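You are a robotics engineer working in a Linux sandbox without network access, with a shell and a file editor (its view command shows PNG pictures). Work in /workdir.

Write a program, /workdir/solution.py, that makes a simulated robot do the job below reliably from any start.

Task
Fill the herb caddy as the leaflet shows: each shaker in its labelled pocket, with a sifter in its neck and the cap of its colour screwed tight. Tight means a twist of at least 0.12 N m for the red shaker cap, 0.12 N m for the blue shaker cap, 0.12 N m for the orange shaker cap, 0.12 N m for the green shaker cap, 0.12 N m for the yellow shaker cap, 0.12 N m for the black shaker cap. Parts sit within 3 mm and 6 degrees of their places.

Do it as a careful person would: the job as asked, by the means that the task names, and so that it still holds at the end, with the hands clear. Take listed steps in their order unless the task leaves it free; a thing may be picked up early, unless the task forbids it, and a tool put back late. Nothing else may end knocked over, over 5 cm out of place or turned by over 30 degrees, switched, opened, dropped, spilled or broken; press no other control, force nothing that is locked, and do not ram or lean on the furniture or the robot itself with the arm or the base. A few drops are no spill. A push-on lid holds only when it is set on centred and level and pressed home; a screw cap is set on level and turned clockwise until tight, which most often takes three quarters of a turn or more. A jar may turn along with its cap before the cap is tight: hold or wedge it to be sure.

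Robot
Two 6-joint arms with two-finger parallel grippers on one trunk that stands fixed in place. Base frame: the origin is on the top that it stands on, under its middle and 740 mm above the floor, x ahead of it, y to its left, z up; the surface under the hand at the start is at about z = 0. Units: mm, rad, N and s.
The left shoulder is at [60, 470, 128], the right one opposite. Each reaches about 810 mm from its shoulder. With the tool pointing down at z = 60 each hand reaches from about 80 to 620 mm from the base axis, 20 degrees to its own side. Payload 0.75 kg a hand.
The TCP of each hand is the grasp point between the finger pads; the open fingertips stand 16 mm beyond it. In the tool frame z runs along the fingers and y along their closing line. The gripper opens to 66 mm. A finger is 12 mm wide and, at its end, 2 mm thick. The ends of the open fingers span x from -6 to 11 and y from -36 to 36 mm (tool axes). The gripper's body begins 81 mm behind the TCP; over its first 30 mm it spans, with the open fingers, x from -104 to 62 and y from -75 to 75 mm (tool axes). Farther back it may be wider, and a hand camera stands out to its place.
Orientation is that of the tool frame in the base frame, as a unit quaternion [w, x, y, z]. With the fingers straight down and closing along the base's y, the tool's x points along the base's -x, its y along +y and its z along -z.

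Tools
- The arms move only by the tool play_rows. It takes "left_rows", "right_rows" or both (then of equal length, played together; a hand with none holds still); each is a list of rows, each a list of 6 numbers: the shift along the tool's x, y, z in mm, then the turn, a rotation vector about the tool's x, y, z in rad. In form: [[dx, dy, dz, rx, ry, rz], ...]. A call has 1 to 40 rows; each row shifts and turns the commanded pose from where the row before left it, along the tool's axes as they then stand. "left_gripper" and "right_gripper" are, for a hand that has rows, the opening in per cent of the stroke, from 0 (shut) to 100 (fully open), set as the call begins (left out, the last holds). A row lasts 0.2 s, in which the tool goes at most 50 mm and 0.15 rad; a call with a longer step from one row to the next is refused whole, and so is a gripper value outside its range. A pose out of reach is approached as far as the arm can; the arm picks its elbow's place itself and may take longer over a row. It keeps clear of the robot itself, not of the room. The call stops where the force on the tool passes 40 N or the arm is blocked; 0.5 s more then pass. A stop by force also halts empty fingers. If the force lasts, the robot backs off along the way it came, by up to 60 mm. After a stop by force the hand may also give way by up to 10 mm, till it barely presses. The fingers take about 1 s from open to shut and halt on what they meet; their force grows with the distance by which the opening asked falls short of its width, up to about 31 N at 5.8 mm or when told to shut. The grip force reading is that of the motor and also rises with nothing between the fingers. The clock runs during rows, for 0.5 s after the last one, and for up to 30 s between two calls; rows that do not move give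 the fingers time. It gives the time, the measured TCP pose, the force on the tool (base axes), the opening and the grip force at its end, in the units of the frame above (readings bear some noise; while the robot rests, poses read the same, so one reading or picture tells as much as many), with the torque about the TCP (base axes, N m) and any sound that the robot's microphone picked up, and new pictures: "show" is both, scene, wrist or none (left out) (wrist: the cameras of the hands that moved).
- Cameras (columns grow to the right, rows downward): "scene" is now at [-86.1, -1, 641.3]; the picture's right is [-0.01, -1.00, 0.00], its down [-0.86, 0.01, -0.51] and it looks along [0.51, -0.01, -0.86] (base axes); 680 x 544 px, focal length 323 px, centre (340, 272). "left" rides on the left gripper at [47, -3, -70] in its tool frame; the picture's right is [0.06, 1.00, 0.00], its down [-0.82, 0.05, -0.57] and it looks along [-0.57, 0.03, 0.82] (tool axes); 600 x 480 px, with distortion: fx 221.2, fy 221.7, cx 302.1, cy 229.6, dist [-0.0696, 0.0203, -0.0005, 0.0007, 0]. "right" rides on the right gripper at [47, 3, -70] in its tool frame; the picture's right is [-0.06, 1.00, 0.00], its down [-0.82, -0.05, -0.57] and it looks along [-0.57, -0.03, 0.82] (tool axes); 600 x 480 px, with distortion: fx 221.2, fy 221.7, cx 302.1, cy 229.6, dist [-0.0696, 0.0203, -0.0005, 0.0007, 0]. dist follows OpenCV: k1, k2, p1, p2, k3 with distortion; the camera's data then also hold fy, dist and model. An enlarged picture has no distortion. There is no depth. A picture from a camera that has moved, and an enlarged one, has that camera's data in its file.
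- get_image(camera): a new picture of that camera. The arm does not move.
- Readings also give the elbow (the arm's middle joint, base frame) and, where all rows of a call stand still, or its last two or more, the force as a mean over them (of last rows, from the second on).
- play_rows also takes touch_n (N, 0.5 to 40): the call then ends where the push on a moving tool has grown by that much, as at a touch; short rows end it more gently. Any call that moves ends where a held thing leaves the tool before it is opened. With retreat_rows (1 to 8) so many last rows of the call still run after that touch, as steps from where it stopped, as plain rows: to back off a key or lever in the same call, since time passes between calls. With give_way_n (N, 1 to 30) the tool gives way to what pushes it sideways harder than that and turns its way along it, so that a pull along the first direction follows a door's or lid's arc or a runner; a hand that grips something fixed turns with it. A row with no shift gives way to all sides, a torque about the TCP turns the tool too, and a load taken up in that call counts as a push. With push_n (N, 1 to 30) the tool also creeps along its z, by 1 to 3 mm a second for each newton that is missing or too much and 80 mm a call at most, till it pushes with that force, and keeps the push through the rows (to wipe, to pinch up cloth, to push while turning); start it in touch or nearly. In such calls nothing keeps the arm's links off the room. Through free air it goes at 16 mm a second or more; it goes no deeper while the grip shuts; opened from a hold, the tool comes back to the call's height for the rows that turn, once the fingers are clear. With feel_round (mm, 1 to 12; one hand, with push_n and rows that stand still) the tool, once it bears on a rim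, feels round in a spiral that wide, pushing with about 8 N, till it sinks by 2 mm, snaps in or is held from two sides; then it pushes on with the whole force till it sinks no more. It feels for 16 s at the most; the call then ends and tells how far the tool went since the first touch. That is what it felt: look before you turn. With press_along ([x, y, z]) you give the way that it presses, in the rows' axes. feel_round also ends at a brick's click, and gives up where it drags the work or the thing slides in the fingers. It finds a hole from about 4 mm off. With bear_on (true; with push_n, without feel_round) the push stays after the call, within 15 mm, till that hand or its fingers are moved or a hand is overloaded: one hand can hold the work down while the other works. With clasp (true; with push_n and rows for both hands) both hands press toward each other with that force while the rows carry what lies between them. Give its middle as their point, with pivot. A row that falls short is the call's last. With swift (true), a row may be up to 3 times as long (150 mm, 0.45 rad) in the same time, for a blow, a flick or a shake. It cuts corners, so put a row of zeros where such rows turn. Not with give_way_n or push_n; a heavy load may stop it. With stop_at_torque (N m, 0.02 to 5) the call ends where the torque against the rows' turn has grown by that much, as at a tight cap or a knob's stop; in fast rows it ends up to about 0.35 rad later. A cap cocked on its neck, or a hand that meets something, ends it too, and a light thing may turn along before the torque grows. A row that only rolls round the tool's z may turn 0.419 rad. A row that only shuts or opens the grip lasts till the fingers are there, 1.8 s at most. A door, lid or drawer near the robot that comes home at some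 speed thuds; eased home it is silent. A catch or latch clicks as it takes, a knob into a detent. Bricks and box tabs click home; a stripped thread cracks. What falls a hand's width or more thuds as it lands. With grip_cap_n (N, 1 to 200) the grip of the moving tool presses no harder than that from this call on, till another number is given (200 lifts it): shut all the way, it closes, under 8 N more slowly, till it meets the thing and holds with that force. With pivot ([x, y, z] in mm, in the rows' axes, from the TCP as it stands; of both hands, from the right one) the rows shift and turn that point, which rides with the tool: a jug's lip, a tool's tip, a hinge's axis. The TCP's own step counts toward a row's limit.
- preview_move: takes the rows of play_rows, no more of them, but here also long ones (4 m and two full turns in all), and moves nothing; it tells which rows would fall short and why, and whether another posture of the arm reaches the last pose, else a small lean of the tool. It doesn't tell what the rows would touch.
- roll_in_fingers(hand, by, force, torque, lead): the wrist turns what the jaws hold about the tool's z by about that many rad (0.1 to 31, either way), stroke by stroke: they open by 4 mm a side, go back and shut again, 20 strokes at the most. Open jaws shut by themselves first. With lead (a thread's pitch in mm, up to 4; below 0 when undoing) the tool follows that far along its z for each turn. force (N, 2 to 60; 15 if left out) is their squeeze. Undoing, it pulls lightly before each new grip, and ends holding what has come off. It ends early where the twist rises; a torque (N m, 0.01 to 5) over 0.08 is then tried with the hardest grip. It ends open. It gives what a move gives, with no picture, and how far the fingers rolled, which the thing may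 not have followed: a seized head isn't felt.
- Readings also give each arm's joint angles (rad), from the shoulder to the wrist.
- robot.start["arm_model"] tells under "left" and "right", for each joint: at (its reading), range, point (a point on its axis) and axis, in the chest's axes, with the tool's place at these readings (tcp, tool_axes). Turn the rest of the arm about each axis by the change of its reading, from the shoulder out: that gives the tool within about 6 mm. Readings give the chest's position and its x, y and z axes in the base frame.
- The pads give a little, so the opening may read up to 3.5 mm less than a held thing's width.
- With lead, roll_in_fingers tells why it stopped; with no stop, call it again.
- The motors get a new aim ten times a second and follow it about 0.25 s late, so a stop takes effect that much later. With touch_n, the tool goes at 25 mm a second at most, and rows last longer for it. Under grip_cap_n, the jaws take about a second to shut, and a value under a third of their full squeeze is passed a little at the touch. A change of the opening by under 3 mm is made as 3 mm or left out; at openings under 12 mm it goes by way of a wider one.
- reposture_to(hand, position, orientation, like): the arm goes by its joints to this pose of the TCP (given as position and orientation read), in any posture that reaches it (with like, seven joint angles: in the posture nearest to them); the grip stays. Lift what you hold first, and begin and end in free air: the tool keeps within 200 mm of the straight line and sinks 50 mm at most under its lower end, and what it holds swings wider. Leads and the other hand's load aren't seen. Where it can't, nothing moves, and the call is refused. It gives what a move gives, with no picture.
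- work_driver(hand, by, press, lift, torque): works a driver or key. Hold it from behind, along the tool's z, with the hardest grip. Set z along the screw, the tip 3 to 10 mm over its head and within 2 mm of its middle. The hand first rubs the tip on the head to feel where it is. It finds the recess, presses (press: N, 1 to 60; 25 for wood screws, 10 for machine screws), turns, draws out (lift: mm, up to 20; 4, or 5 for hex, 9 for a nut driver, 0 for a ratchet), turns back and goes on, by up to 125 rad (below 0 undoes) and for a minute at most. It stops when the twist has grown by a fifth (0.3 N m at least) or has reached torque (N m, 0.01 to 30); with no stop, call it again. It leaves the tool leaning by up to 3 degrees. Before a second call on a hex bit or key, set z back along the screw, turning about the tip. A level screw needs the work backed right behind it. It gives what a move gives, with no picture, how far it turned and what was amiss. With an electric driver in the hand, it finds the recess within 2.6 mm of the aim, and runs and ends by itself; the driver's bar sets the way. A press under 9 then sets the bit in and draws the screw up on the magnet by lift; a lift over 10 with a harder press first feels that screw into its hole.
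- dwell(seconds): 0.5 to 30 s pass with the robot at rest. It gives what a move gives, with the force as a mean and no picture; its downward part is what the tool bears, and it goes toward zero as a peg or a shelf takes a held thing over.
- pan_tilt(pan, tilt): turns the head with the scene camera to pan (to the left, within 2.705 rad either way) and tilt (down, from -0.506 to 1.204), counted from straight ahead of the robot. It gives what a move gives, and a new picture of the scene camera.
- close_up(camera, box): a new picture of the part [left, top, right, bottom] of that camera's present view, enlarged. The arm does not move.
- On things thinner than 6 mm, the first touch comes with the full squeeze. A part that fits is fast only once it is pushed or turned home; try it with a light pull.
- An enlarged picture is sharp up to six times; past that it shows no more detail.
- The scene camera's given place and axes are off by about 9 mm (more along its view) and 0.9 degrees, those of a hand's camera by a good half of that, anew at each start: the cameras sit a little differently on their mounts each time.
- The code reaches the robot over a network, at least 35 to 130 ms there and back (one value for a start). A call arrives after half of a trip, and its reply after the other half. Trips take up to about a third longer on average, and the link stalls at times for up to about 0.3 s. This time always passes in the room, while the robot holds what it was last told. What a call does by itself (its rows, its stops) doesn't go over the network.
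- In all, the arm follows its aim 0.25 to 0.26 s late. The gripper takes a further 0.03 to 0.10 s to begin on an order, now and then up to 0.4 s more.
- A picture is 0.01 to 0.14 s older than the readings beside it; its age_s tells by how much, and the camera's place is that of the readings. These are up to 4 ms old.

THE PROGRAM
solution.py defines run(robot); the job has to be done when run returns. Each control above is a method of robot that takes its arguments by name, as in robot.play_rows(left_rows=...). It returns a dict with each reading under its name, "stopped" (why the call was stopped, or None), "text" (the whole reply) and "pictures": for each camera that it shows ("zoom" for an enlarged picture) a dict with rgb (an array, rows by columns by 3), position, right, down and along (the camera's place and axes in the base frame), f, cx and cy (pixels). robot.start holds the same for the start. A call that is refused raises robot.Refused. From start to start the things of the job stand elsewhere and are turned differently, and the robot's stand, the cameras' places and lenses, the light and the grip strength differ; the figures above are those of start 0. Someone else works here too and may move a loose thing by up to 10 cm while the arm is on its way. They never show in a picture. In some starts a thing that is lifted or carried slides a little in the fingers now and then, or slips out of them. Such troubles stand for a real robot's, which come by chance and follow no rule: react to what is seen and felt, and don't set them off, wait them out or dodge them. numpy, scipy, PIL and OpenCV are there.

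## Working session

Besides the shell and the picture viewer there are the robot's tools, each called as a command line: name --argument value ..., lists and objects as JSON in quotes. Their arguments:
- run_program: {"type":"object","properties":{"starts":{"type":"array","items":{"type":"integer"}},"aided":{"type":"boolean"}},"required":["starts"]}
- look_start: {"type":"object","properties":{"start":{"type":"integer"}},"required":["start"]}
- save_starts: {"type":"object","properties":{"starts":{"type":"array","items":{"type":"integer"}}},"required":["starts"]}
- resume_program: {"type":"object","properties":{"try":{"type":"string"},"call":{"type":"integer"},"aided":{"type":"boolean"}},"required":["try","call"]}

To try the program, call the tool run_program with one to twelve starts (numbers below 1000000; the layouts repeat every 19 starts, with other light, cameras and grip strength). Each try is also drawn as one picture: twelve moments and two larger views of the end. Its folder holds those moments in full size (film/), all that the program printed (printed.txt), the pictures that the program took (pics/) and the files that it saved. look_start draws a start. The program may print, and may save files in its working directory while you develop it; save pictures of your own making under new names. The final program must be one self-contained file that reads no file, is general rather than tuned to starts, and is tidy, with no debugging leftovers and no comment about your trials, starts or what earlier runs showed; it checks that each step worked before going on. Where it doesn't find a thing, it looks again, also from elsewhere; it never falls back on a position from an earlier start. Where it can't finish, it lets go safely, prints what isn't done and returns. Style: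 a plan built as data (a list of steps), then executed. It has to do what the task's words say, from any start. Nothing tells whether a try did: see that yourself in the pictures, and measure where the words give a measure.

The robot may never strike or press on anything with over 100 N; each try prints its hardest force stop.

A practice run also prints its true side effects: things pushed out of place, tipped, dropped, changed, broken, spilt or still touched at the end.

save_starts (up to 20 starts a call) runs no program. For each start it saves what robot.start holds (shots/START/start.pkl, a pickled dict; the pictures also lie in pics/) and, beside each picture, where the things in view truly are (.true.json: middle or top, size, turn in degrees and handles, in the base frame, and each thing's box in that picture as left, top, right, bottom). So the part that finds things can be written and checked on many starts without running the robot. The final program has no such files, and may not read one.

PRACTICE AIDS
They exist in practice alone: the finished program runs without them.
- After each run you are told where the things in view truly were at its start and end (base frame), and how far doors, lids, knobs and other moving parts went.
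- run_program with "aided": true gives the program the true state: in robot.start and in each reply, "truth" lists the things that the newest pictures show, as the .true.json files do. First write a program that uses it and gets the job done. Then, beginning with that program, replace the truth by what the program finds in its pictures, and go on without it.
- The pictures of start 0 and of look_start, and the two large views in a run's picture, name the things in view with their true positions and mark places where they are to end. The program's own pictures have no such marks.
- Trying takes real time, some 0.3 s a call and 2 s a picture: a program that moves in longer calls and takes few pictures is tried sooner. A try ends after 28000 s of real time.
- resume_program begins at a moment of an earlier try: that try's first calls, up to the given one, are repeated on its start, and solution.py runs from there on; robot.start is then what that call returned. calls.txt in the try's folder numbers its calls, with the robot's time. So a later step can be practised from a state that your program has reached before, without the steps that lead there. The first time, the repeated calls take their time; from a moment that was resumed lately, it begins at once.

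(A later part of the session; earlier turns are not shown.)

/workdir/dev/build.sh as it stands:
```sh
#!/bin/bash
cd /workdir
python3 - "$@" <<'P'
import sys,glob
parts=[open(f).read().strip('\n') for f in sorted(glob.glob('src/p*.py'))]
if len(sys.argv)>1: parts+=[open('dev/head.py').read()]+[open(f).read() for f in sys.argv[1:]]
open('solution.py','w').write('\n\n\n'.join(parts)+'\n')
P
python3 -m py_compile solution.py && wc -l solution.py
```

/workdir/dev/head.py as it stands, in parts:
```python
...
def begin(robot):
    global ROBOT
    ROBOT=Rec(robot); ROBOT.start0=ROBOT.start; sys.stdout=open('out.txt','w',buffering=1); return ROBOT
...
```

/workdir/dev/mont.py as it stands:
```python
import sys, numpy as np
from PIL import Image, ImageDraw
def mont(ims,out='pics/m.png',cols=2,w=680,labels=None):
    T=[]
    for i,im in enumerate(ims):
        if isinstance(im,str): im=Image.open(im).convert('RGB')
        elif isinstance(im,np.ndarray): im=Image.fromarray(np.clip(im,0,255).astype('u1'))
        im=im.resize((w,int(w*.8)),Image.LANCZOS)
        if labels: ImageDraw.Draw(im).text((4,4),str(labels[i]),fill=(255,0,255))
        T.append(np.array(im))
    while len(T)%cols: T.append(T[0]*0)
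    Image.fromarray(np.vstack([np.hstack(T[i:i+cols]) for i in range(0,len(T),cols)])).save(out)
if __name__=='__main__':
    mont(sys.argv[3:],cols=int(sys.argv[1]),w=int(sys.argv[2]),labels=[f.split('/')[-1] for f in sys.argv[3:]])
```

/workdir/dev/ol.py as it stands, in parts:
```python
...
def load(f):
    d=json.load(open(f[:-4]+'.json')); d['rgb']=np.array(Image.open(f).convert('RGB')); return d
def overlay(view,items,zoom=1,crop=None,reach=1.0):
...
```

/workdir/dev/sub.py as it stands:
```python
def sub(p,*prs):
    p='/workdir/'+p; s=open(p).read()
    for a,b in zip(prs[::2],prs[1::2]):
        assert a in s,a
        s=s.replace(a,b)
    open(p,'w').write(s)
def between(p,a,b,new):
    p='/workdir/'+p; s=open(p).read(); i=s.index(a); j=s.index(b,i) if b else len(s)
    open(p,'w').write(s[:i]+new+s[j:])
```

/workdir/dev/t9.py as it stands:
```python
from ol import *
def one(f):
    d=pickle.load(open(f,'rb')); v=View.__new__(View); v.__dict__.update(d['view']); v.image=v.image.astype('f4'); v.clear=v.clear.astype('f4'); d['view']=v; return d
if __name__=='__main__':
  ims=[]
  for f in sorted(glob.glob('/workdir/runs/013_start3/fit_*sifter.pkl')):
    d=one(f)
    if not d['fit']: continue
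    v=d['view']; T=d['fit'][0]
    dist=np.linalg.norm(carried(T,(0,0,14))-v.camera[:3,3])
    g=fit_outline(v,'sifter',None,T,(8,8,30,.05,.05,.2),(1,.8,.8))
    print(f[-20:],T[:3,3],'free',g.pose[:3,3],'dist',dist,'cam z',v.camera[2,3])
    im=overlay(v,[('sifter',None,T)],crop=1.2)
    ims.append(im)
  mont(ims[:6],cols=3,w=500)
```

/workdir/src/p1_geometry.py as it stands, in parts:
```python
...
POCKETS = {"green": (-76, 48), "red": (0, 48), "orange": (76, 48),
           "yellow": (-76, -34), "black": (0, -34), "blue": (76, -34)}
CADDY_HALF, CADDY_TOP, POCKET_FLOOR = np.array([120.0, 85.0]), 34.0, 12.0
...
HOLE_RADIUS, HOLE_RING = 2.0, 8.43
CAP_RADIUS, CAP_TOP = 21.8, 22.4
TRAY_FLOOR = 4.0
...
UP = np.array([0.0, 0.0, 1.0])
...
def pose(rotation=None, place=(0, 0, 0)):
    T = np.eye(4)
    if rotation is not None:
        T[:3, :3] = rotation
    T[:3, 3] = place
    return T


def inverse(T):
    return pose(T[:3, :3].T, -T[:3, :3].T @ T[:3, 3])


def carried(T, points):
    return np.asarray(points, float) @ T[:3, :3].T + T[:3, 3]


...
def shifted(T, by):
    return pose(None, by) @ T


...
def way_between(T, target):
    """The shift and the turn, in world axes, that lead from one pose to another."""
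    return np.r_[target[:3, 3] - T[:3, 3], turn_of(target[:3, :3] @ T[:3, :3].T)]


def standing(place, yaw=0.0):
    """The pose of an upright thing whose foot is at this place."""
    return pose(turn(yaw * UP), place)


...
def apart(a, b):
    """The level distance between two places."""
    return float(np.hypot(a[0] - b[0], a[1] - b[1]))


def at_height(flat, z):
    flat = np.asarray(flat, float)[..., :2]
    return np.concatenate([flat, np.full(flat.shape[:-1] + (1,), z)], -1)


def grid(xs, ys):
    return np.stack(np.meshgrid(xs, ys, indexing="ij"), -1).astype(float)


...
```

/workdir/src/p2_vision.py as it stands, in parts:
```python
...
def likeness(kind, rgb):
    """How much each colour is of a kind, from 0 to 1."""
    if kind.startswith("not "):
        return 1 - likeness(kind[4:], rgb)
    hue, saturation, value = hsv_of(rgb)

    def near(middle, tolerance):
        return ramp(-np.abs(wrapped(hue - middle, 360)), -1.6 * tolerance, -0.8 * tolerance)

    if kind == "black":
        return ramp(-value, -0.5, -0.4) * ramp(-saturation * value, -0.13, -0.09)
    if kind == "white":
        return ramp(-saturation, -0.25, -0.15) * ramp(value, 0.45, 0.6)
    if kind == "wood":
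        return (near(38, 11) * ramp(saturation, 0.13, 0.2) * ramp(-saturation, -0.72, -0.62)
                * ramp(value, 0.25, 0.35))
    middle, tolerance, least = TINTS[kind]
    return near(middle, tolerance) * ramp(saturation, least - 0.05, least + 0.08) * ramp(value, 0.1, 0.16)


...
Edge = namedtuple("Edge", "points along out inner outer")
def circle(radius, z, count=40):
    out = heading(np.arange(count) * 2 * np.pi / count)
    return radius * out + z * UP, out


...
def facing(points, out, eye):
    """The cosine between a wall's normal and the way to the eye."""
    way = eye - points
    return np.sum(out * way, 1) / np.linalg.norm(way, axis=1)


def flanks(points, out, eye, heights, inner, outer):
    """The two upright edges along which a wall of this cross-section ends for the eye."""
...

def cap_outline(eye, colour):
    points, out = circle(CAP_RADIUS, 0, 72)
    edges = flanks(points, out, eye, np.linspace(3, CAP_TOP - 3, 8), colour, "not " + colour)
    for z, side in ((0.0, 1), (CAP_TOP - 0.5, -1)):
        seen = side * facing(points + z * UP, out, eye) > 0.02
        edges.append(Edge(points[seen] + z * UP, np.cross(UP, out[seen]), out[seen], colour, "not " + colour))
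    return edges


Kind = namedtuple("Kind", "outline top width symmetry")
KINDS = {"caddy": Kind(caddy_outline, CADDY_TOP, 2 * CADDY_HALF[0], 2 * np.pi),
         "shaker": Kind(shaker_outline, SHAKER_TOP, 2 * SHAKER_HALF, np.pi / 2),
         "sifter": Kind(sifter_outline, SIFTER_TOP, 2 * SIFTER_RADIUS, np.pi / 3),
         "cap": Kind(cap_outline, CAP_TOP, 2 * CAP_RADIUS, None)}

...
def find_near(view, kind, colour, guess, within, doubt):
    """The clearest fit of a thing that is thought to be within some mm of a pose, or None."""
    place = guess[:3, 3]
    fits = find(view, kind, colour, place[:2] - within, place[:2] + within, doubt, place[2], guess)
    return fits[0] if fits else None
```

```bash
cd /workdir; cat $(ls -d runs/*|tail -1)/out.txt | sed 's/None None \[\]//'
```

```text
start t 341.1 q7 0.012 pos [365.9, -49.0, 103.0] F [-2.2, -3.3, 9.7] M [-0.25, 0.11, 0.05] open 41.6 30.7 
0.25 t 342.3 q7 0.260 pos [365.7, -48.5, 102.9] F [-3.0, -4.7, 7.7] M [0.12, 0.12, 0.02] open 41.6 31.3 
0.50 t 343.5 q7 0.510 pos [365.5, -48.2, 102.7] F [-4.3, -7.7, 5.8] M [0.15, -0.16, 0.06] open 41.6 31.4 
0.75 t 344.6 q7 0.754 pos [365.2, -47.8, 102.6] F [0.0, -1.5, 7.6] M [0.02, 0.09, 0.03] open 41.6 31.3 
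1.00 t 345.8 q7 1.009 pos [365.2, -47.4, 102.4] F [1.4, -0.9, 8.4] M [-0.04, 0.16, 0.03] open 41.6 32.2 
1.25 t 346.9 q7 1.257 pos [365.3, -47.5, 102.2] F [2.1, 1.8, 10.3] M [0.0, 0.12, 0.04] open 41.6 31.5 
1.50 t 348.1 q7 1.503 pos [365.4, -47.3, 102.1] F [3.1, 2.5, 8.6] M [-0.13, 0.04, 0.08] open 41.6 31.3 
1.75 t 349.3 q7 1.756 pos [365.6, -47.1, 101.9] F [1.7, 2.2, 7.7] M [-0.05, -0.02, 0.04] open 41.6 31.9 
2.00 t 350.4 q7 2.002 pos [365.8, -46.8, 101.8] F [-0.1, 0.8, 7.3] M [0.0, -0.07, 0.05] open 41.6 31.3 
2.25 t 351.6 q7 2.255 pos [366.1, -46.7, 101.6] F [-3.1, -3.9, 4.4] M [0.43, -0.22, 0.03] open 41.6 31.6 
2.50 t 352.8 q7 2.506 pos [366.6, -46.7, 101.3] F [5.6, 6.7, 11.8] M [-0.19, 0.05, 0.03] open 41.6 31.4 
2.75 t 353.9 q7 2.751 pos [366.9, -46.8, 101.2] F [4.3, 4.4, 11.1] M [-0.19, 0.05, 0.06] open 41.6 31.7 
open t 354.9 q7 2.756 pos [365.4, -47.3, 96.9] F [-0.8, -0.6, 2.2] M [0.07, -0.18, 0.0] open 54.4 0.0 
back t 358.0 q7 -2.037 pos [364.7, -49.6, 93.3] F [-2.0, -3.2, 1.1] M [0.0, -0.06, -0.02] open 54.4 0.0 
shut t 359.5 q7 -2.037 pos [363.9, -48.9, 93.1] F [1.0, 1.8, 3.3] M [-0.18, 0.08, 0.0] open 41.6 32.9 
3.00 t 360.7 q7 -1.796 pos [363.5, -48.2, 93.3] F [-0.3, -1.1, -0.2] M [-0.02, 0.01, 0.04] open 41.6 33.1 
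3.25 t 361.8 q7 -1.550 pos [363.9, -47.4, 93.2] F [0.1, 1.0, -0.2] M [-0.07, 0.03, 0.04] open 41.6 32.9 
3.50 t 363.0 q7 -1.314 pos [364.2, -47.7, 93.2] F [-2.2, -3.3, -0.7] M [0.32, -0.08, 0.18] open 41.6 32.7 
3.55 t 364.2 q7 -1.260 pos [364.3, -48.2, 93.2] F [3.6, 4.2, 3.3] M [-0.17, 0.24, 0.22] open 41.6 32.8 
3.60 t 365.5 q7 -1.213 pos [364.4, -48.2, 92.9] F [6.2, 7.4, 6.6] M [-0.24, 0.27, 0.25] open 41.6 32.5 
3.65 t 366.7 q7 -1.166 pos [364.8, -48.6, 92.7] F [1.6, 1.7, 1.6] M [-0.13, 0.27, 0.28] open 41.6 33.1 
3.70 t 367.8 q7 -1.114 pos [364.9, -48.6, 92.6] F [4.9, 4.9, 3.1] M [-0.2, 0.26, 0.21] open 41.6 31.9 
3.75 t 369.0 q7 -1.065 pos [365.0, -48.5, 92.4] F [4.3, 5.7, 3.5] M [-0.23, 0.33, 0.21] open 41.6 32.9 
3.80 t 370.2 q7 -1.009 pos [365.0, -48.5, 92.4] F [-2.7, -3.9, 0.5] M [0.3, 0.07, 0.17] open 41.6 32.9 
3.85 t 371.3 q7 -0.969 pos [365.2, -48.5, 92.4] F [2.9, 4.1, 0.3] M [-0.06, 0.03, 0.28] open 41.6 32.7 
3.90 t 372.6 q7 -0.916 pos [365.1, -48.5, 92.4] F [2.6, 1.9, 2.1] M [-0.08, 0.24, 0.23] open 41.6 32.6 
3.95 t 373.8 q7 -0.869 pos [365.2, -48.4, 92.2] F [6.1, 7.4, 5.8] M [-0.18, 0.36, 0.28] open 41.6 32.5 
4.00 t 374.9 q7 -0.833 pos [365.4, -48.5, 92.2] F [2.6, 2.4, 0.9] M [-0.01, 0.04, 0.35] open 41.6 32.8 
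4.05 t 376.1 q7 -0.770 pos [365.6, -48.5, 92.2] F [3.6, 2.4, 0.7] M [-0.1, 0.04, 0.22] open 41.6 32.5 
4.10 t 377.2 q7 -0.712 pos [365.5, -48.5, 92.1] F [7.9, 8.3, 5.6] M [-0.2, 0.35, 0.23] open 41.6 32.6 
4.15 t 378.4 q7 -0.672 pos [365.6, -49.1, 92.3] F [-2.6, -4.2, -0.1] M [0.33, -0.18, 0.26] open 41.6 32.3 
4.20 t 379.6 q7 -0.623 pos [365.5, -49.6, 92.2] F [0.0, -1.7, -0.3] M [0.07, 0.16, 0.29] open 41.6 32.9 
4.25 t 380.7 q7 -0.567 pos [365.6, -49.5, 92.1] F [3.3, 2.5, 2.2] M [-0.03, 0.23, 0.25] open 41.6 33.1 
4.30 t 381.9 q7 -0.524 pos [365.7, -49.5, 92.1] F [3.7, 1.8, 1.3] M [0.06, 0.22, 0.33] open 41.6 32.8 
4.35 t 383.0 q7 -0.468 pos [365.8, -49.5, 92.1] F [3.3, 2.2, 1.5] M [0.05, 0.22, 0.27] open 41.6 32.7 
4.40 t 384.2 q7 -0.417 pos [365.9, -49.5, 92.1] F [2.3, 2.0, 2.2] M [0.06, 0.19, 0.2] open 41.6 32.2 
4.45 t 385.4 q7 -0.349 pos [366.0, -49.5, 92.1] F [2.8, 2.6, 0.3] M [0.06, 0.21, 0.04] open 41.6 32.9 
4.70 t 386.5 q7 -0.096 pos [366.3, -49.8, 91.9] F [4.8, 4.1, 2.3] M [-0.06, 0.22, 0.05] open 41.6 32.3 
4.95 t 387.7 q7 0.134 pos [366.4, -50.3, 91.9] F [0.6, -0.4, 0.2] M [0.05, 0.14, 0.17] open 41.6 32.9 
5.00 t 388.9 q7 0.185 pos [366.5, -50.5, 91.8] F [1.5, 1.0, -0.2] M [0.02, 0.23, 0.29] open 41.6 33.0 
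5.05 t 390.0 q7 0.218 pos [366.5, -50.5, 91.8] F [1.5, -0.1, -0.4] M [0.06, 0.22, 0.38] open 41.6 32.9 
5.10 t 391.2 q7 0.258 pos [366.7, -50.6, 91.8] F [2.7, 0.4, 1.0] M [0.08, 0.32, 0.46] open 41.6 33.1 
5.15 t 392.3 q7 0.312 pos [366.8, -50.6, 91.8] F [5.4, 3.6, 2.5] M [0.05, 0.35, 0.45] open 41.6 32.2 
5.20 t 393.5 q7 0.358 pos [366.9, -50.6, 91.8] F [5.1, 2.7, 2.3] M [0.06, 0.31, 0.46] open 41.6 33.1 
5.25 t 394.7 q7 0.398 pos [367.0, -50.7, 91.8] F [6.6, 4.1, 3.3] M [0.12, 0.33, 0.57] open 41.6 32.1 
5.30 t 395.8 q7 0.428 pos [367.0, -50.8, 91.8] F [0.8, -2.2, 1.0] M [0.36, 0.0, 0.69] open 41.6 32.6 
5.35 t 397.0 q7 0.483 pos [367.2, -50.7, 91.9] F [3.3, 0.8, 1.8] M [0.19, 0.15, 0.71] open 41.6 32.3 
open t 397.9 q7 0.560 pos [364.9, -49.5, 91.5] F [-1.8, -2.6, 0.3] M [0.12, -0.17, -0.01] open 54.4 0.4 
[('bamboo herb caddy', [356.0, -87.0, 17.0], 156.0), ('pepper shaker', [369.0, -57.0, 49.0], -120.0)]
```

```bash
cd /workdir; cat > dev/e7.py <<'E'
def run(robot):
    robot=begin(robot); r=robot.start
    def show(tag,r): print(tag,'q7 %.3f'%r['right_joint angles'][6],'pos',r['right_position'],'F',r['right_wrist_force'],'M',r['right_moment'],r['stopped'],[ (k,r[k]) for k in r if 'sound' in k or 'hear' in k])
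    show('start',r); total=0; S=[0.]*6
    r=robot.play_rows(right_rows=[[0,0,0,0,0,-0.29]]*10+[S]); show('back',r)
    for k in range(60):
        if r['right_joint angles'][6]>2.85: break
        step=(1.0 if total<3 else 0.2) if abs(r['right_moment'][2])<0.09 else 0.04
        r=robot.play_rows(right_rows=[[0,0,0,0,0,step/4]]*4+[S]); total+=step
        show('%.2f'%total,r)
        if abs(r['right_moment'][2])>0.45: break
    for k in range(5):
        r=robot.play_rows(right_rows=[[0,0,0,0,0,-0.04]]+[S],show='scene'); show('undo',r); print([(t['name'],t['centre'],t['yaw']) for t in robot.truth if 'black' in t['name'] or 'pepper' in t['name'] or 'caddy' in t['name']])
    r=robot.play_rows(right_rows=[S],right_gripper=82,show='wrist'); show('open',r); print([(t['name'],t['centre'],t['yaw']) for t in robot.truth if 'black' in t['name'] or 'pepper' in t['name'] or 'caddy' in t['name']])
E
dev/build.sh dev/e7.py
```

```text
1219 solution.py
```

resume_program --try "016_start3" --call 267 --aided true

```text
start 3: the program ran to its end; ended at 370 s after 20 calls; force stops 0; side effects: hs pepper cap is still touched; picture: runs/018_start3/film.png
truly, at the start (base frame, mm): bamboo herb caddy middle [358.0, -83.0, 17.0], turned 158.0 degrees; garlic shaker middle [456.0, 301.0, 41.0], turned -95.0 degrees; white sifter middle [310.0, 302.0, 11.0], turned -90.0 degrees; oregano shaker middle [456.0, 229.0, 41.0], turned -86.0 degrees; white sifter middle [310.0, 230.0, 11.0], turned -90.0 degrees; salt shaker middle [455.0, 157.0, 41.0], turned -82.0 degrees; white sifter middle [309.0, 158.0, 11.0], turned -90.0 degrees; chilli shaker middle [456.0, -284.0, 41.0], turned -97.0 degrees; white sifter middle [310.0, -280.0, 11.0], turned -92.0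 degrees; pepper shaker middle [454.0, -356.0, 41.0], turned -88.0 degrees; white sifter middle [308.0, -352.0, 11.0], turned -92.0 degrees; seasoning shaker middle [452.0, -428.0, 41.0], turned -84.0 degrees; white sifter middle [210.0, -376.0, 7.0], turned -145.0 degrees; red shaker cap middle [383.0, 302.0, 15.0], turned -90.0 degrees; blue shaker cap middle [383.0, 230.0, 15.0], turned -90.0 degrees; orange shaker cap middle [382.0, 158.0, 15.0], turned -90.0 degrees
truly, at the end (base frame, mm): bamboo herb caddy middle [357.0, -81.0, 17.0], turned 161.0 degrees; garlic shaker middle [456.0, 301.0, 41.0], turned -95.0 degrees; white sifter middle [310.0, 302.0, 11.0], turned -90.0 degrees; oregano shaker middle [456.0, 229.0, 41.0], turned -86.0 degrees; white sifter middle [310.0, 230.0, 11.0], turned -90.0 degrees; salt shaker middle [455.0, 157.0, 41.0], turned -82.0 degrees; white sifter middle [309.0, 158.0, 11.0], turned -90.0 degrees; chilli shaker middle [341.0, -129.0, 49.0], turned 160.0 degrees; white sifter middle [268.0, -102.0, 87.0], turned 62.0 degrees; pepper shaker middle [364.0, -51.0, 51.0], turned -109.0 degrees; seasoning shaker middle [268.0, -102.0, 49.0], turned -19.0 degrees; white sifter middle [341.0, -128.0, 87.0], turned 119.0 degrees; red shaker cap middle [383.0, 302.0, 15.0], turned -90.0 degrees; blue shaker cap middle [383.0, 230.0, 15.0], turned -90.0 degrees; orange shaker cap middle [382.0, 158.0, 15.0], turned -90.0 degrees; green shaker cap middle [383.0, -282.0, 15.0], turned -92.0 degrees
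```

```bash
cd /workdir; cat $(ls -d runs/*|tail -1)/out.txt | sed 's/None \[\]//'
```

```text
start q7 0.012 pos [365.9, -49.1, 102.9] F [-2.0, -3.0, 8.9] M [-0.27, 0.15, 0.05] 
back q7 -2.124 pos [391.3, -63.6, 102.3] F [0.7, -0.3, -0.3] M [-0.16, 0.07, -0.03] stopped in row 9 (right hand): the held thing left the tool; the commanded pose is now the measured one []
1.00 q7 -1.126 pos [391.8, -64.0, 103.0] F [-3.8, -5.8, 0.5] M [-0.02, -0.03, 0.01] 
2.00 q7 -0.127 pos [391.4, -62.7, 103.5] F [0.1, 0.1, 0.3] M [-0.14, 0.02, 0.0] 
3.00 q7 0.874 pos [394.6, -64.6, 103.3] F [0.0, -2.7, 1.3] M [0.15, -0.08, 0.02] 
3.20 q7 1.077 pos [394.1, -64.5, 103.3] F [-0.6, -2.7, -1.0] M [0.12, -0.19, 0.01] 
3.40 q7 1.278 pos [393.3, -63.8, 103.4] F [1.1, -1.1, 1.6] M [-0.01, 0.07, 0.02] 
3.60 q7 1.473 pos [392.9, -63.5, 103.3] F [1.2, 0.8, 1.1] M [-0.05, 0.04, -0.02] 
3.80 q7 1.676 pos [393.7, -63.7, 103.3] F [3.3, 1.8, 2.5] M [0.04, -0.07, 0.05] 
4.00 q7 1.876 pos [394.1, -64.4, 103.0] F [-0.6, -1.9, 0.8] M [0.15, -0.13, 0.02] 
4.20 q7 2.073 pos [394.1, -65.2, 103.0] F [-3.6, -5.6, -0.4] M [0.17, -0.06, 0.02] 
4.40 q7 2.271 pos [394.1, -64.8, 103.1] F [-3.7, -6.6, -1.3] M [0.12, -0.09, 0.03] 
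4.60 q7 2.473 pos [392.8, -63.2, 103.5] F [1.4, 1.1, 1.7] M [-0.04, 0.12, 0.0] 
4.80 q7 2.674 pos [391.9, -62.4, 103.4] F [1.1, 0.8, -0.1] M [0.03, -0.06, 0.03] 
5.00 q7 2.875 pos [391.7, -62.4, 103.3] F [0.3, 0.8, 0.6] M [0.01, -0.04, -0.01] 
undo q7 2.841 pos [391.5, -62.5, 101.8] F [4.0, 4.4, 1.3] M [-0.15, 0.14, 0.03] 
[('bamboo herb caddy', [357.0, -81.0, 17.0], 161.0), ('pepper shaker', [367.0, -51.0, 49.0], -106.0)]
undo q7 2.800 pos [391.4, -62.6, 101.7] F [4.5, 4.5, 1.7] M [-0.11, 0.12, -0.02] 
[('bamboo herb caddy', [357.0, -81.0, 17.0], 161.0), ('pepper shaker', [367.0, -51.0, 49.0], -106.0)]
undo q7 2.756 pos [391.3, -62.6, 101.6] F [0.8, 1.0, 0.6] M [-0.03, 0.03, -0.02] 
[('bamboo herb caddy', [357.0, -81.0, 17.0], 161.0), ('pepper shaker', [367.0, -51.0, 49.0], -106.0)]
undo q7 2.724 pos [391.3, -62.6, 101.5] F [4.7, 4.6, 1.6] M [-0.14, 0.14, 0.01] 
[('bamboo herb caddy', [357.0, -81.0, 17.0], 161.0), ('pepper shaker', [367.0, -51.0, 49.0], -106.0)]
undo q7 2.684 pos [391.4, -62.7, 101.6] F [2.8, 3.4, 1.3] M [0.05, 0.01, 0.0] 
[('bamboo herb caddy', [357.0, -81.0, 17.0], 161.0), ('pepper shaker', [367.0, -51.0, 49.0], -106.0)]
open q7 2.690 pos [408.5, -73.7, 106.3] F [7.2, 1.3, 5.1] M [0.07, 0.21, -0.09] 
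[('bamboo herb caddy', [357.0, -81.0, 17.0], 161.0), ('pepper shaker', [364.0, -51.0, 51.0], -109.0)]
```

```bash
cd /workdir; cat > dev/t10.py <<'E'
from t9 import *
ims=[]
for f in sys.argv[1:]:
    d=one(f); v=d['view']; T=d['fit'][0] if d['fit'] else d['guess']
    ims.append(overlay(v,[(d['kind'],d['colour'],T)],crop=1.15))
mont(ims,cols=3,w=530,labels=[f[-16:] for f in sys.argv[1:]])
E
R=runs/016_start3; python3 dev/t10.py $R/fit_0011_cap.pkl $R/fit_0017_cap.pkl $R/fit_0032_cap.pkl $R/fit_0047_cap.pkl $R/fit_0053_cap.pkl $R/fit_0062_cap.pkl
```

```text
(no output)
```

View /workdir/pics/m.png

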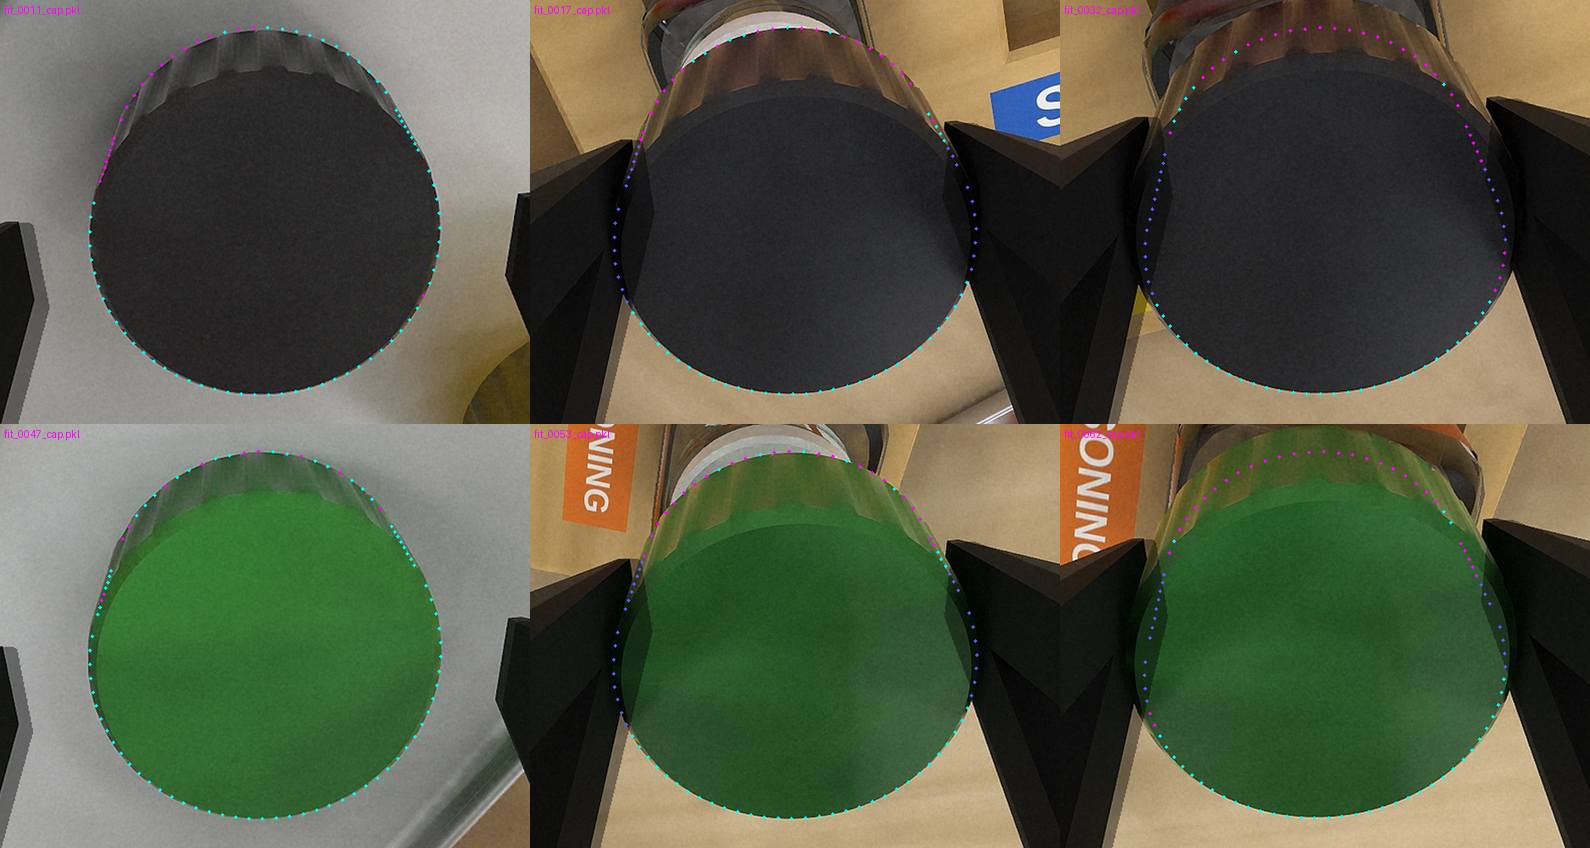

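```bash
cd /workdir; python3 - <<'E'
import sys; sys.path.insert(0,'dev')
from sub import *
sub('src/p1_geometry.py','CAP_RADIUS, CAP_TOP = 21.8, 22.4','CAP_RADIUS, CAP_TOP, CAP_BEVEL = 21.8, 22.4, 1.5')
sub('src/p2_vision.py','''    if kind.startswith("not "):''','''    if kind == "any":
        return np.ones(np.shape(rgb)[:-1])
    if kind.startswith("not "):''')
between('src/p2_vision.py','def cap_outline','Kind = namedtuple','''def cap_outline(eye, colour):
    """The cap's silhouette, and the lower edge of its bevel where the wall faces the eye."""
    foot, out = circle(CAP_RADIUS, 0, 72)
    edges = flanks(foot, out, eye, np.linspace(3, CAP_TOP - 4, 6), colour, "not " + colour)
    rim = foot + (CAP_TOP - CAP_BEVEL) * UP
    near = facing(rim, out, eye)
    rim += np.where(facing(rim, out + UP, eye)[:, None] < 0, CAP_BEVEL * (UP - out), 0)
    for points, seen, way, outer in ((foot, near > 0.05, out, "not " + colour), (rim, near < 0, out, "not " + colour),
                                     (rim - 0.25 * out, near > 0.08, out - UP, "any")):
        edges.append(Edge(points[seen], np.cross(UP, out[seen]), way[seen], colour, outer))
    return edges


''')
E
cat > dev/t11.py <<'E'
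from t9 import *
ims=[]
for f in sys.argv[1:]:
    d=one(f); v=d['view']
    g=find_near(v,d['kind'],d['colour'],d['guess'],d['within'],d['doubt'])
    print(f[-26:],d['colour'],'old',d['fit'] and way_between(d['guess'],d['fit'][0])[:3],'new',g and (way_between(d['guess'],g.pose)[:3],g.pose[2,3].round(1),round(g.seen,2),g.count))
    ims.append(overlay(v,[(d['kind'],d['colour'],g.pose if g else d['guess'])],crop=1.15))
mont(ims,cols=4,w=400,labels=[f[-16:] for f in sys.argv[1:]])
E
python3 dev/t11.py runs/016_start3/fit_*cap.pkl
```

```text
16_start3/fit_0009_cap.pkl black old [-5.3   0.94  1.55] new (array([-5.38,  0.85,  2.34]), np.float64(3.2), np.float64(0.96), 87)
16_start3/fit_0011_cap.pkl black old [-0.09  0.05  0.06] new (array([-0.08,  0.05,  0.65]), np.float64(3.1), np.float64(0.8), 82)
16_start3/fit_0017_cap.pkl black old [ 1.62  0.18 -0.66] new (array([1.45, 0.02, 0.49]), np.float64(112.3), np.float64(0.75), 57)
16_start3/fit_0032_cap.pkl black old [ 2.9   4.15 -5.32] new (array([0.21, 0.64, 0.52]), np.float64(80.2), np.float64(0.68), 52)
16_start3/fit_0034_cap.pkl black old [ 0.3  -1.1   1.39] new (array([ 0.26, -1.09,  2.36]), np.float64(78.3), np.float64(0.68), 70)
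16_start3/fit_0036_cap.pkl black old None new (array([ 0.6 , -0.85,  0.22]), np.float64(76.2), np.float64(0.54), 38)
16_start3/fit_0038_cap.pkl black old None new (array([ 0.42, -1.14, -0.32]), np.float64(75.6), np.float64(0.57), 40)
16_start3/fit_0041_cap.pkl black old None new None
16_start3/fit_0045_cap.pkl green old [-3.28  0.58  0.66] new (array([-3.05,  0.91,  0.99]), np.float64(2.0), np.float64(0.82), 76)
16_start3/fit_0047_cap.pkl green old [-0.87  0.26  0.7 ] new (array([-0.85,  0.17,  1.21]), np.float64(2.9), np.float64(0.91), 90)
16_start3/fit_0053_cap.pkl green old [-0.41  1.16 -0.18] new (array([0.1 , 1.19, 1.37]), np.float64(115.6), np.float64(0.79), 60)
16_start3/fit_0062_cap.pkl green old [-4.39  0.39 -4.62] new (array([-0.59,  0.11,  0.44]), np.float64(74.0), np.float64(0.68), 53)
16_start3/fit_0064_cap.pkl green old [ 1.12 -0.41 -2.88] new (array([ 0.96, -0.71, -1.7 ]), np.float64(74.6), np.float64(0.77), 75)
16_start3/fit_0066_cap.pkl green old [ 0.97 -1.18 -2.48] new (array([ 0.84, -1.17, -1.47]), np.float64(74.8), np.float64(0.79), 78)
16_start3/fit_0068_cap.pkl green old [ 1.37 -1.15 -2.98] new (array([ 1.38, -0.71, -1.67]), np.float64(74.6), np.float64(0.71), 73)
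16_start3/fit_0071_cap.pkl green old [-0.48  2.8   4.24] new (array([-0.05,  1.83,  4.13]), np.float64(73.6), np.float64(0.8), 78)
```

View /workdir/pics/m.png

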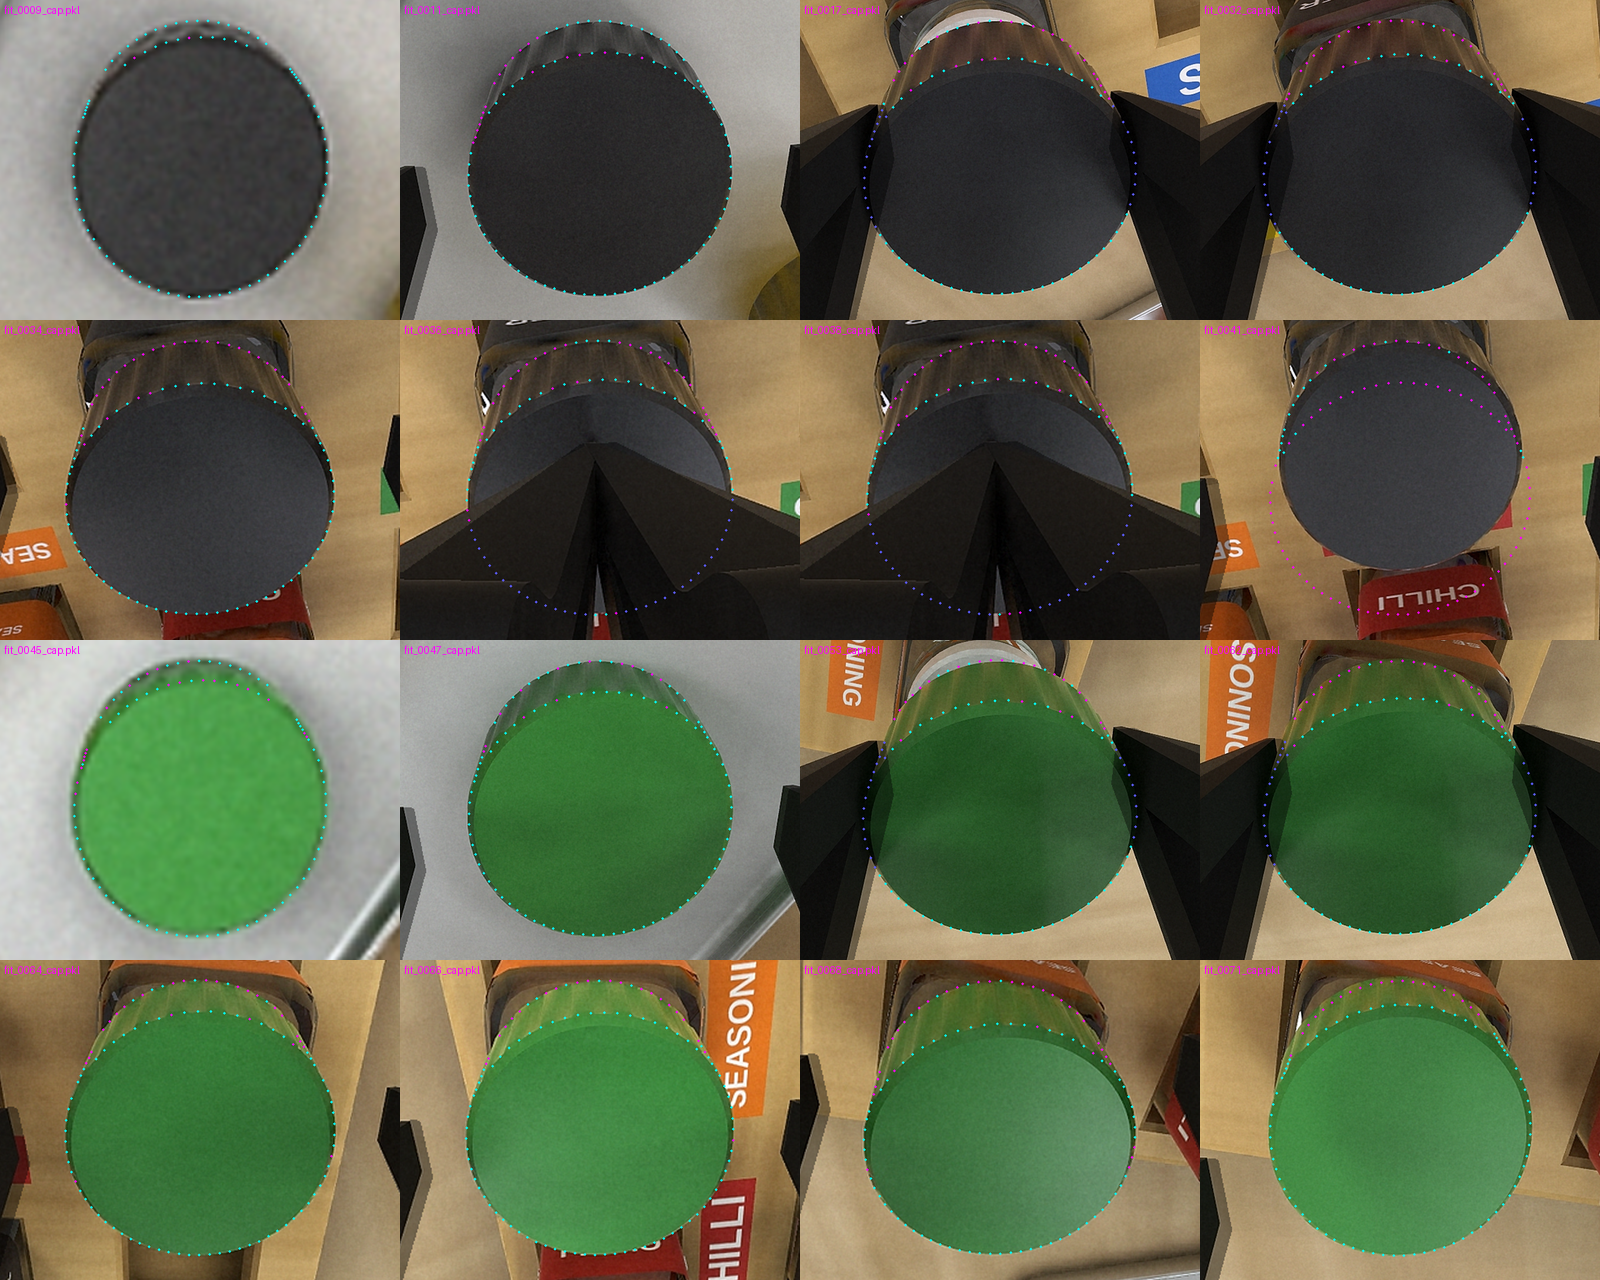

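```bash
cd /workdir; cat > dev/t12.py <<'E'
from ol import *
S=[np.array([60,470,0.]),np.array([60,-470,0.])]
def worst(C): return max(min(apart(carried(C,(*p,0)),s) for s in S) for p in POCKETS.values())
def gap(C,P):
    beyond=np.abs(carried(inverse(C),P)[...,:2])-CADDY_HALF
    return np.linalg.norm(np.maximum(beyond,0),axis=-1)+np.minimum(beyond.max(-1),0)
P=at_height(grid(np.arange(80,400,5),np.arange(-90,91,5)).reshape(-1,2),0)
P=P[np.max([np.hypot(*(P-s)[:,:2].T) for s in S],0)<550]
def relay(C):
    sc=np.minimum(np.hypot(*P[:,:2].T)-145,gap(C,P)-50); i=sc.argmax(); return sc[i].round(),P[i,:2]
for s in range(19):
    d=json.load(open(f'shots/{s}/pics/000_scene.true.json')); d=d if isinstance(d,list) else d['things']
    c=[t for t in d if 'caddy' in t['name']][0]; C=standing((*c['centre'][:2],0),np.radians(c['yaw']))
    best=None
    for sh in grid(np.arange(-45,46,3),np.arange(-45,46,3)).reshape(-1,2):
        n=np.hypot(*sh)
        if n>45: continue
        w=worst(shifted(C,(*sh,0))); cost=max(w-548,0)*10+n
        if best is None or cost<best[0]: best=(cost,sh,w)
    C2=shifted(C,(*best[1],0))
    print(s,c['centre'][:2],c['yaw'],'worst %.0f'%worst(C),'shift',best[1],'%.0f'%best[2],'relay',relay(C),relay(C2))
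E
python3 dev/t12.py
```

```text
0 [306.0, 25.0] 19.0 worst 559 shift [-3. 12.] 548 relay (np.float64(13.0), array([145., -70.])) (np.float64(14.0), array([145., -70.]))
1 [362.0, 15.0] -90.0 worst 574 shift [-21.  18.] 547 relay (np.float64(46.0), array([180., -65.])) (np.float64(36.0), array([170., -65.]))
2 [330.0, -21.0] 95.0 worst 545 shift [0. 0.] 545 relay (np.float64(32.0), array([165., -65.])) (np.float64(32.0), array([165., -65.]))
3 [358.0, -83.0] 158.0 worst 545 shift [0. 0.] 545 relay (np.float64(46.0), array([180.,  65.])) (np.float64(46.0), array([180.,  65.]))
4 [327.0, 12.0] -93.0 worst 558 shift [-9.  6.] 548 relay (np.float64(30.0), array([160.,  70.])) (np.float64(26.0), array([160.,  70.]))
5 [301.0, 33.0] -64.0 worst 555 shift [-6. -6.] 547 relay (np.float64(30.0), array([165., -65.])) (np.float64(29.0), array([160., -70.]))
6 [352.0, -29.0] 178.0 worst 596 shift [-27.  36.] 551 relay (np.float64(26.0), array([160.,  70.])) (np.float64(12.0), array([145.,  70.]))
7 [303.0, 30.0] 170.0 worst 538 shift [0. 0.] 538 relay (np.float64(5.0), array([130., -75.])) (np.float64(5.0), array([130., -75.]))
8 [294.0, 54.0] 86.0 worst 517 shift [0. 0.] 517 relay (np.float64(15.0), array([145.,  70.])) (np.float64(15.0), array([145.,  70.]))
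9 [323.0, -7.0] 180.0 worst 558 shift [-9.  6.] 548 relay (np.float64(12.0), array([140., -70.])) (np.float64(7.0), array([135., -70.]))
10 [298.0, 36.0] -7.0 worst 557 shift [-3. -9.] 548 relay (np.float64(5.0), array([130., -75.])) (np.float64(1.0), array([125., -75.]))
11 [348.0, 35.0] -78.0 worst 563 shift [-12. -12.] 546 relay (np.float64(46.0), array([180., -65.])) (np.float64(41.0), array([175., -65.]))
12 [335.0, -14.0] 28.0 worst 584 shift [-21. -30.] 548 relay (np.float64(24.0), array([155.,  70.])) (np.float64(31.0), array([165.,  65.]))
13 [355.0, 20.0] -95.0 worst 569 shift [-15.  15.] 548 relay (np.float64(43.0), array([180.,  65.])) (np.float64(37.0), array([170.,  65.]))
14 [292.0, 27.0] -66.0 worst 542 shift [0. 0.] 542 relay (np.float64(25.0), array([155., -70.])) (np.float64(25.0), array([155., -70.]))
15 [375.0, 2.0] -90.0 worst 592 shift [-30.  33.] 548 relay (np.float64(51.0), array([185., -65.])) (np.float64(37.0), array([170., -65.]))
16 [385.0, 29.0] -101.0 worst 584 shift [-30.  24.] 548 relay (np.float64(57.0), array([195.,  60.])) (np.float64(42.0), array([175.,  65.]))
17 [373.0, -39.0] -88.0 worst 563 shift [-24.  -3.] 548 relay (np.float64(51.0), array([185., -65.])) (np.float64(40.0), array([175., -65.]))
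18 [291.0, 53.0] -177.0 worst 555 shift [-6.  6.] 547 relay (np.float64(5.0), array([130., -75.])) (np.float64(5.0), array([130., -75.]))
```

```bash
cd /workdir; python3 - <<'E'
import sys; sys.path.insert(0,'dev')
from ol import *
ims=[]
for s in range(19):
    im=np.array(Image.open(f'shots/{s}/pics/000_scene.png').convert('RGB'))[60:440,110:585]; ims.append(im)
mont(ims,cols=5,w=380,labels=list(range(19)))
E
```

```text
(no output)
```

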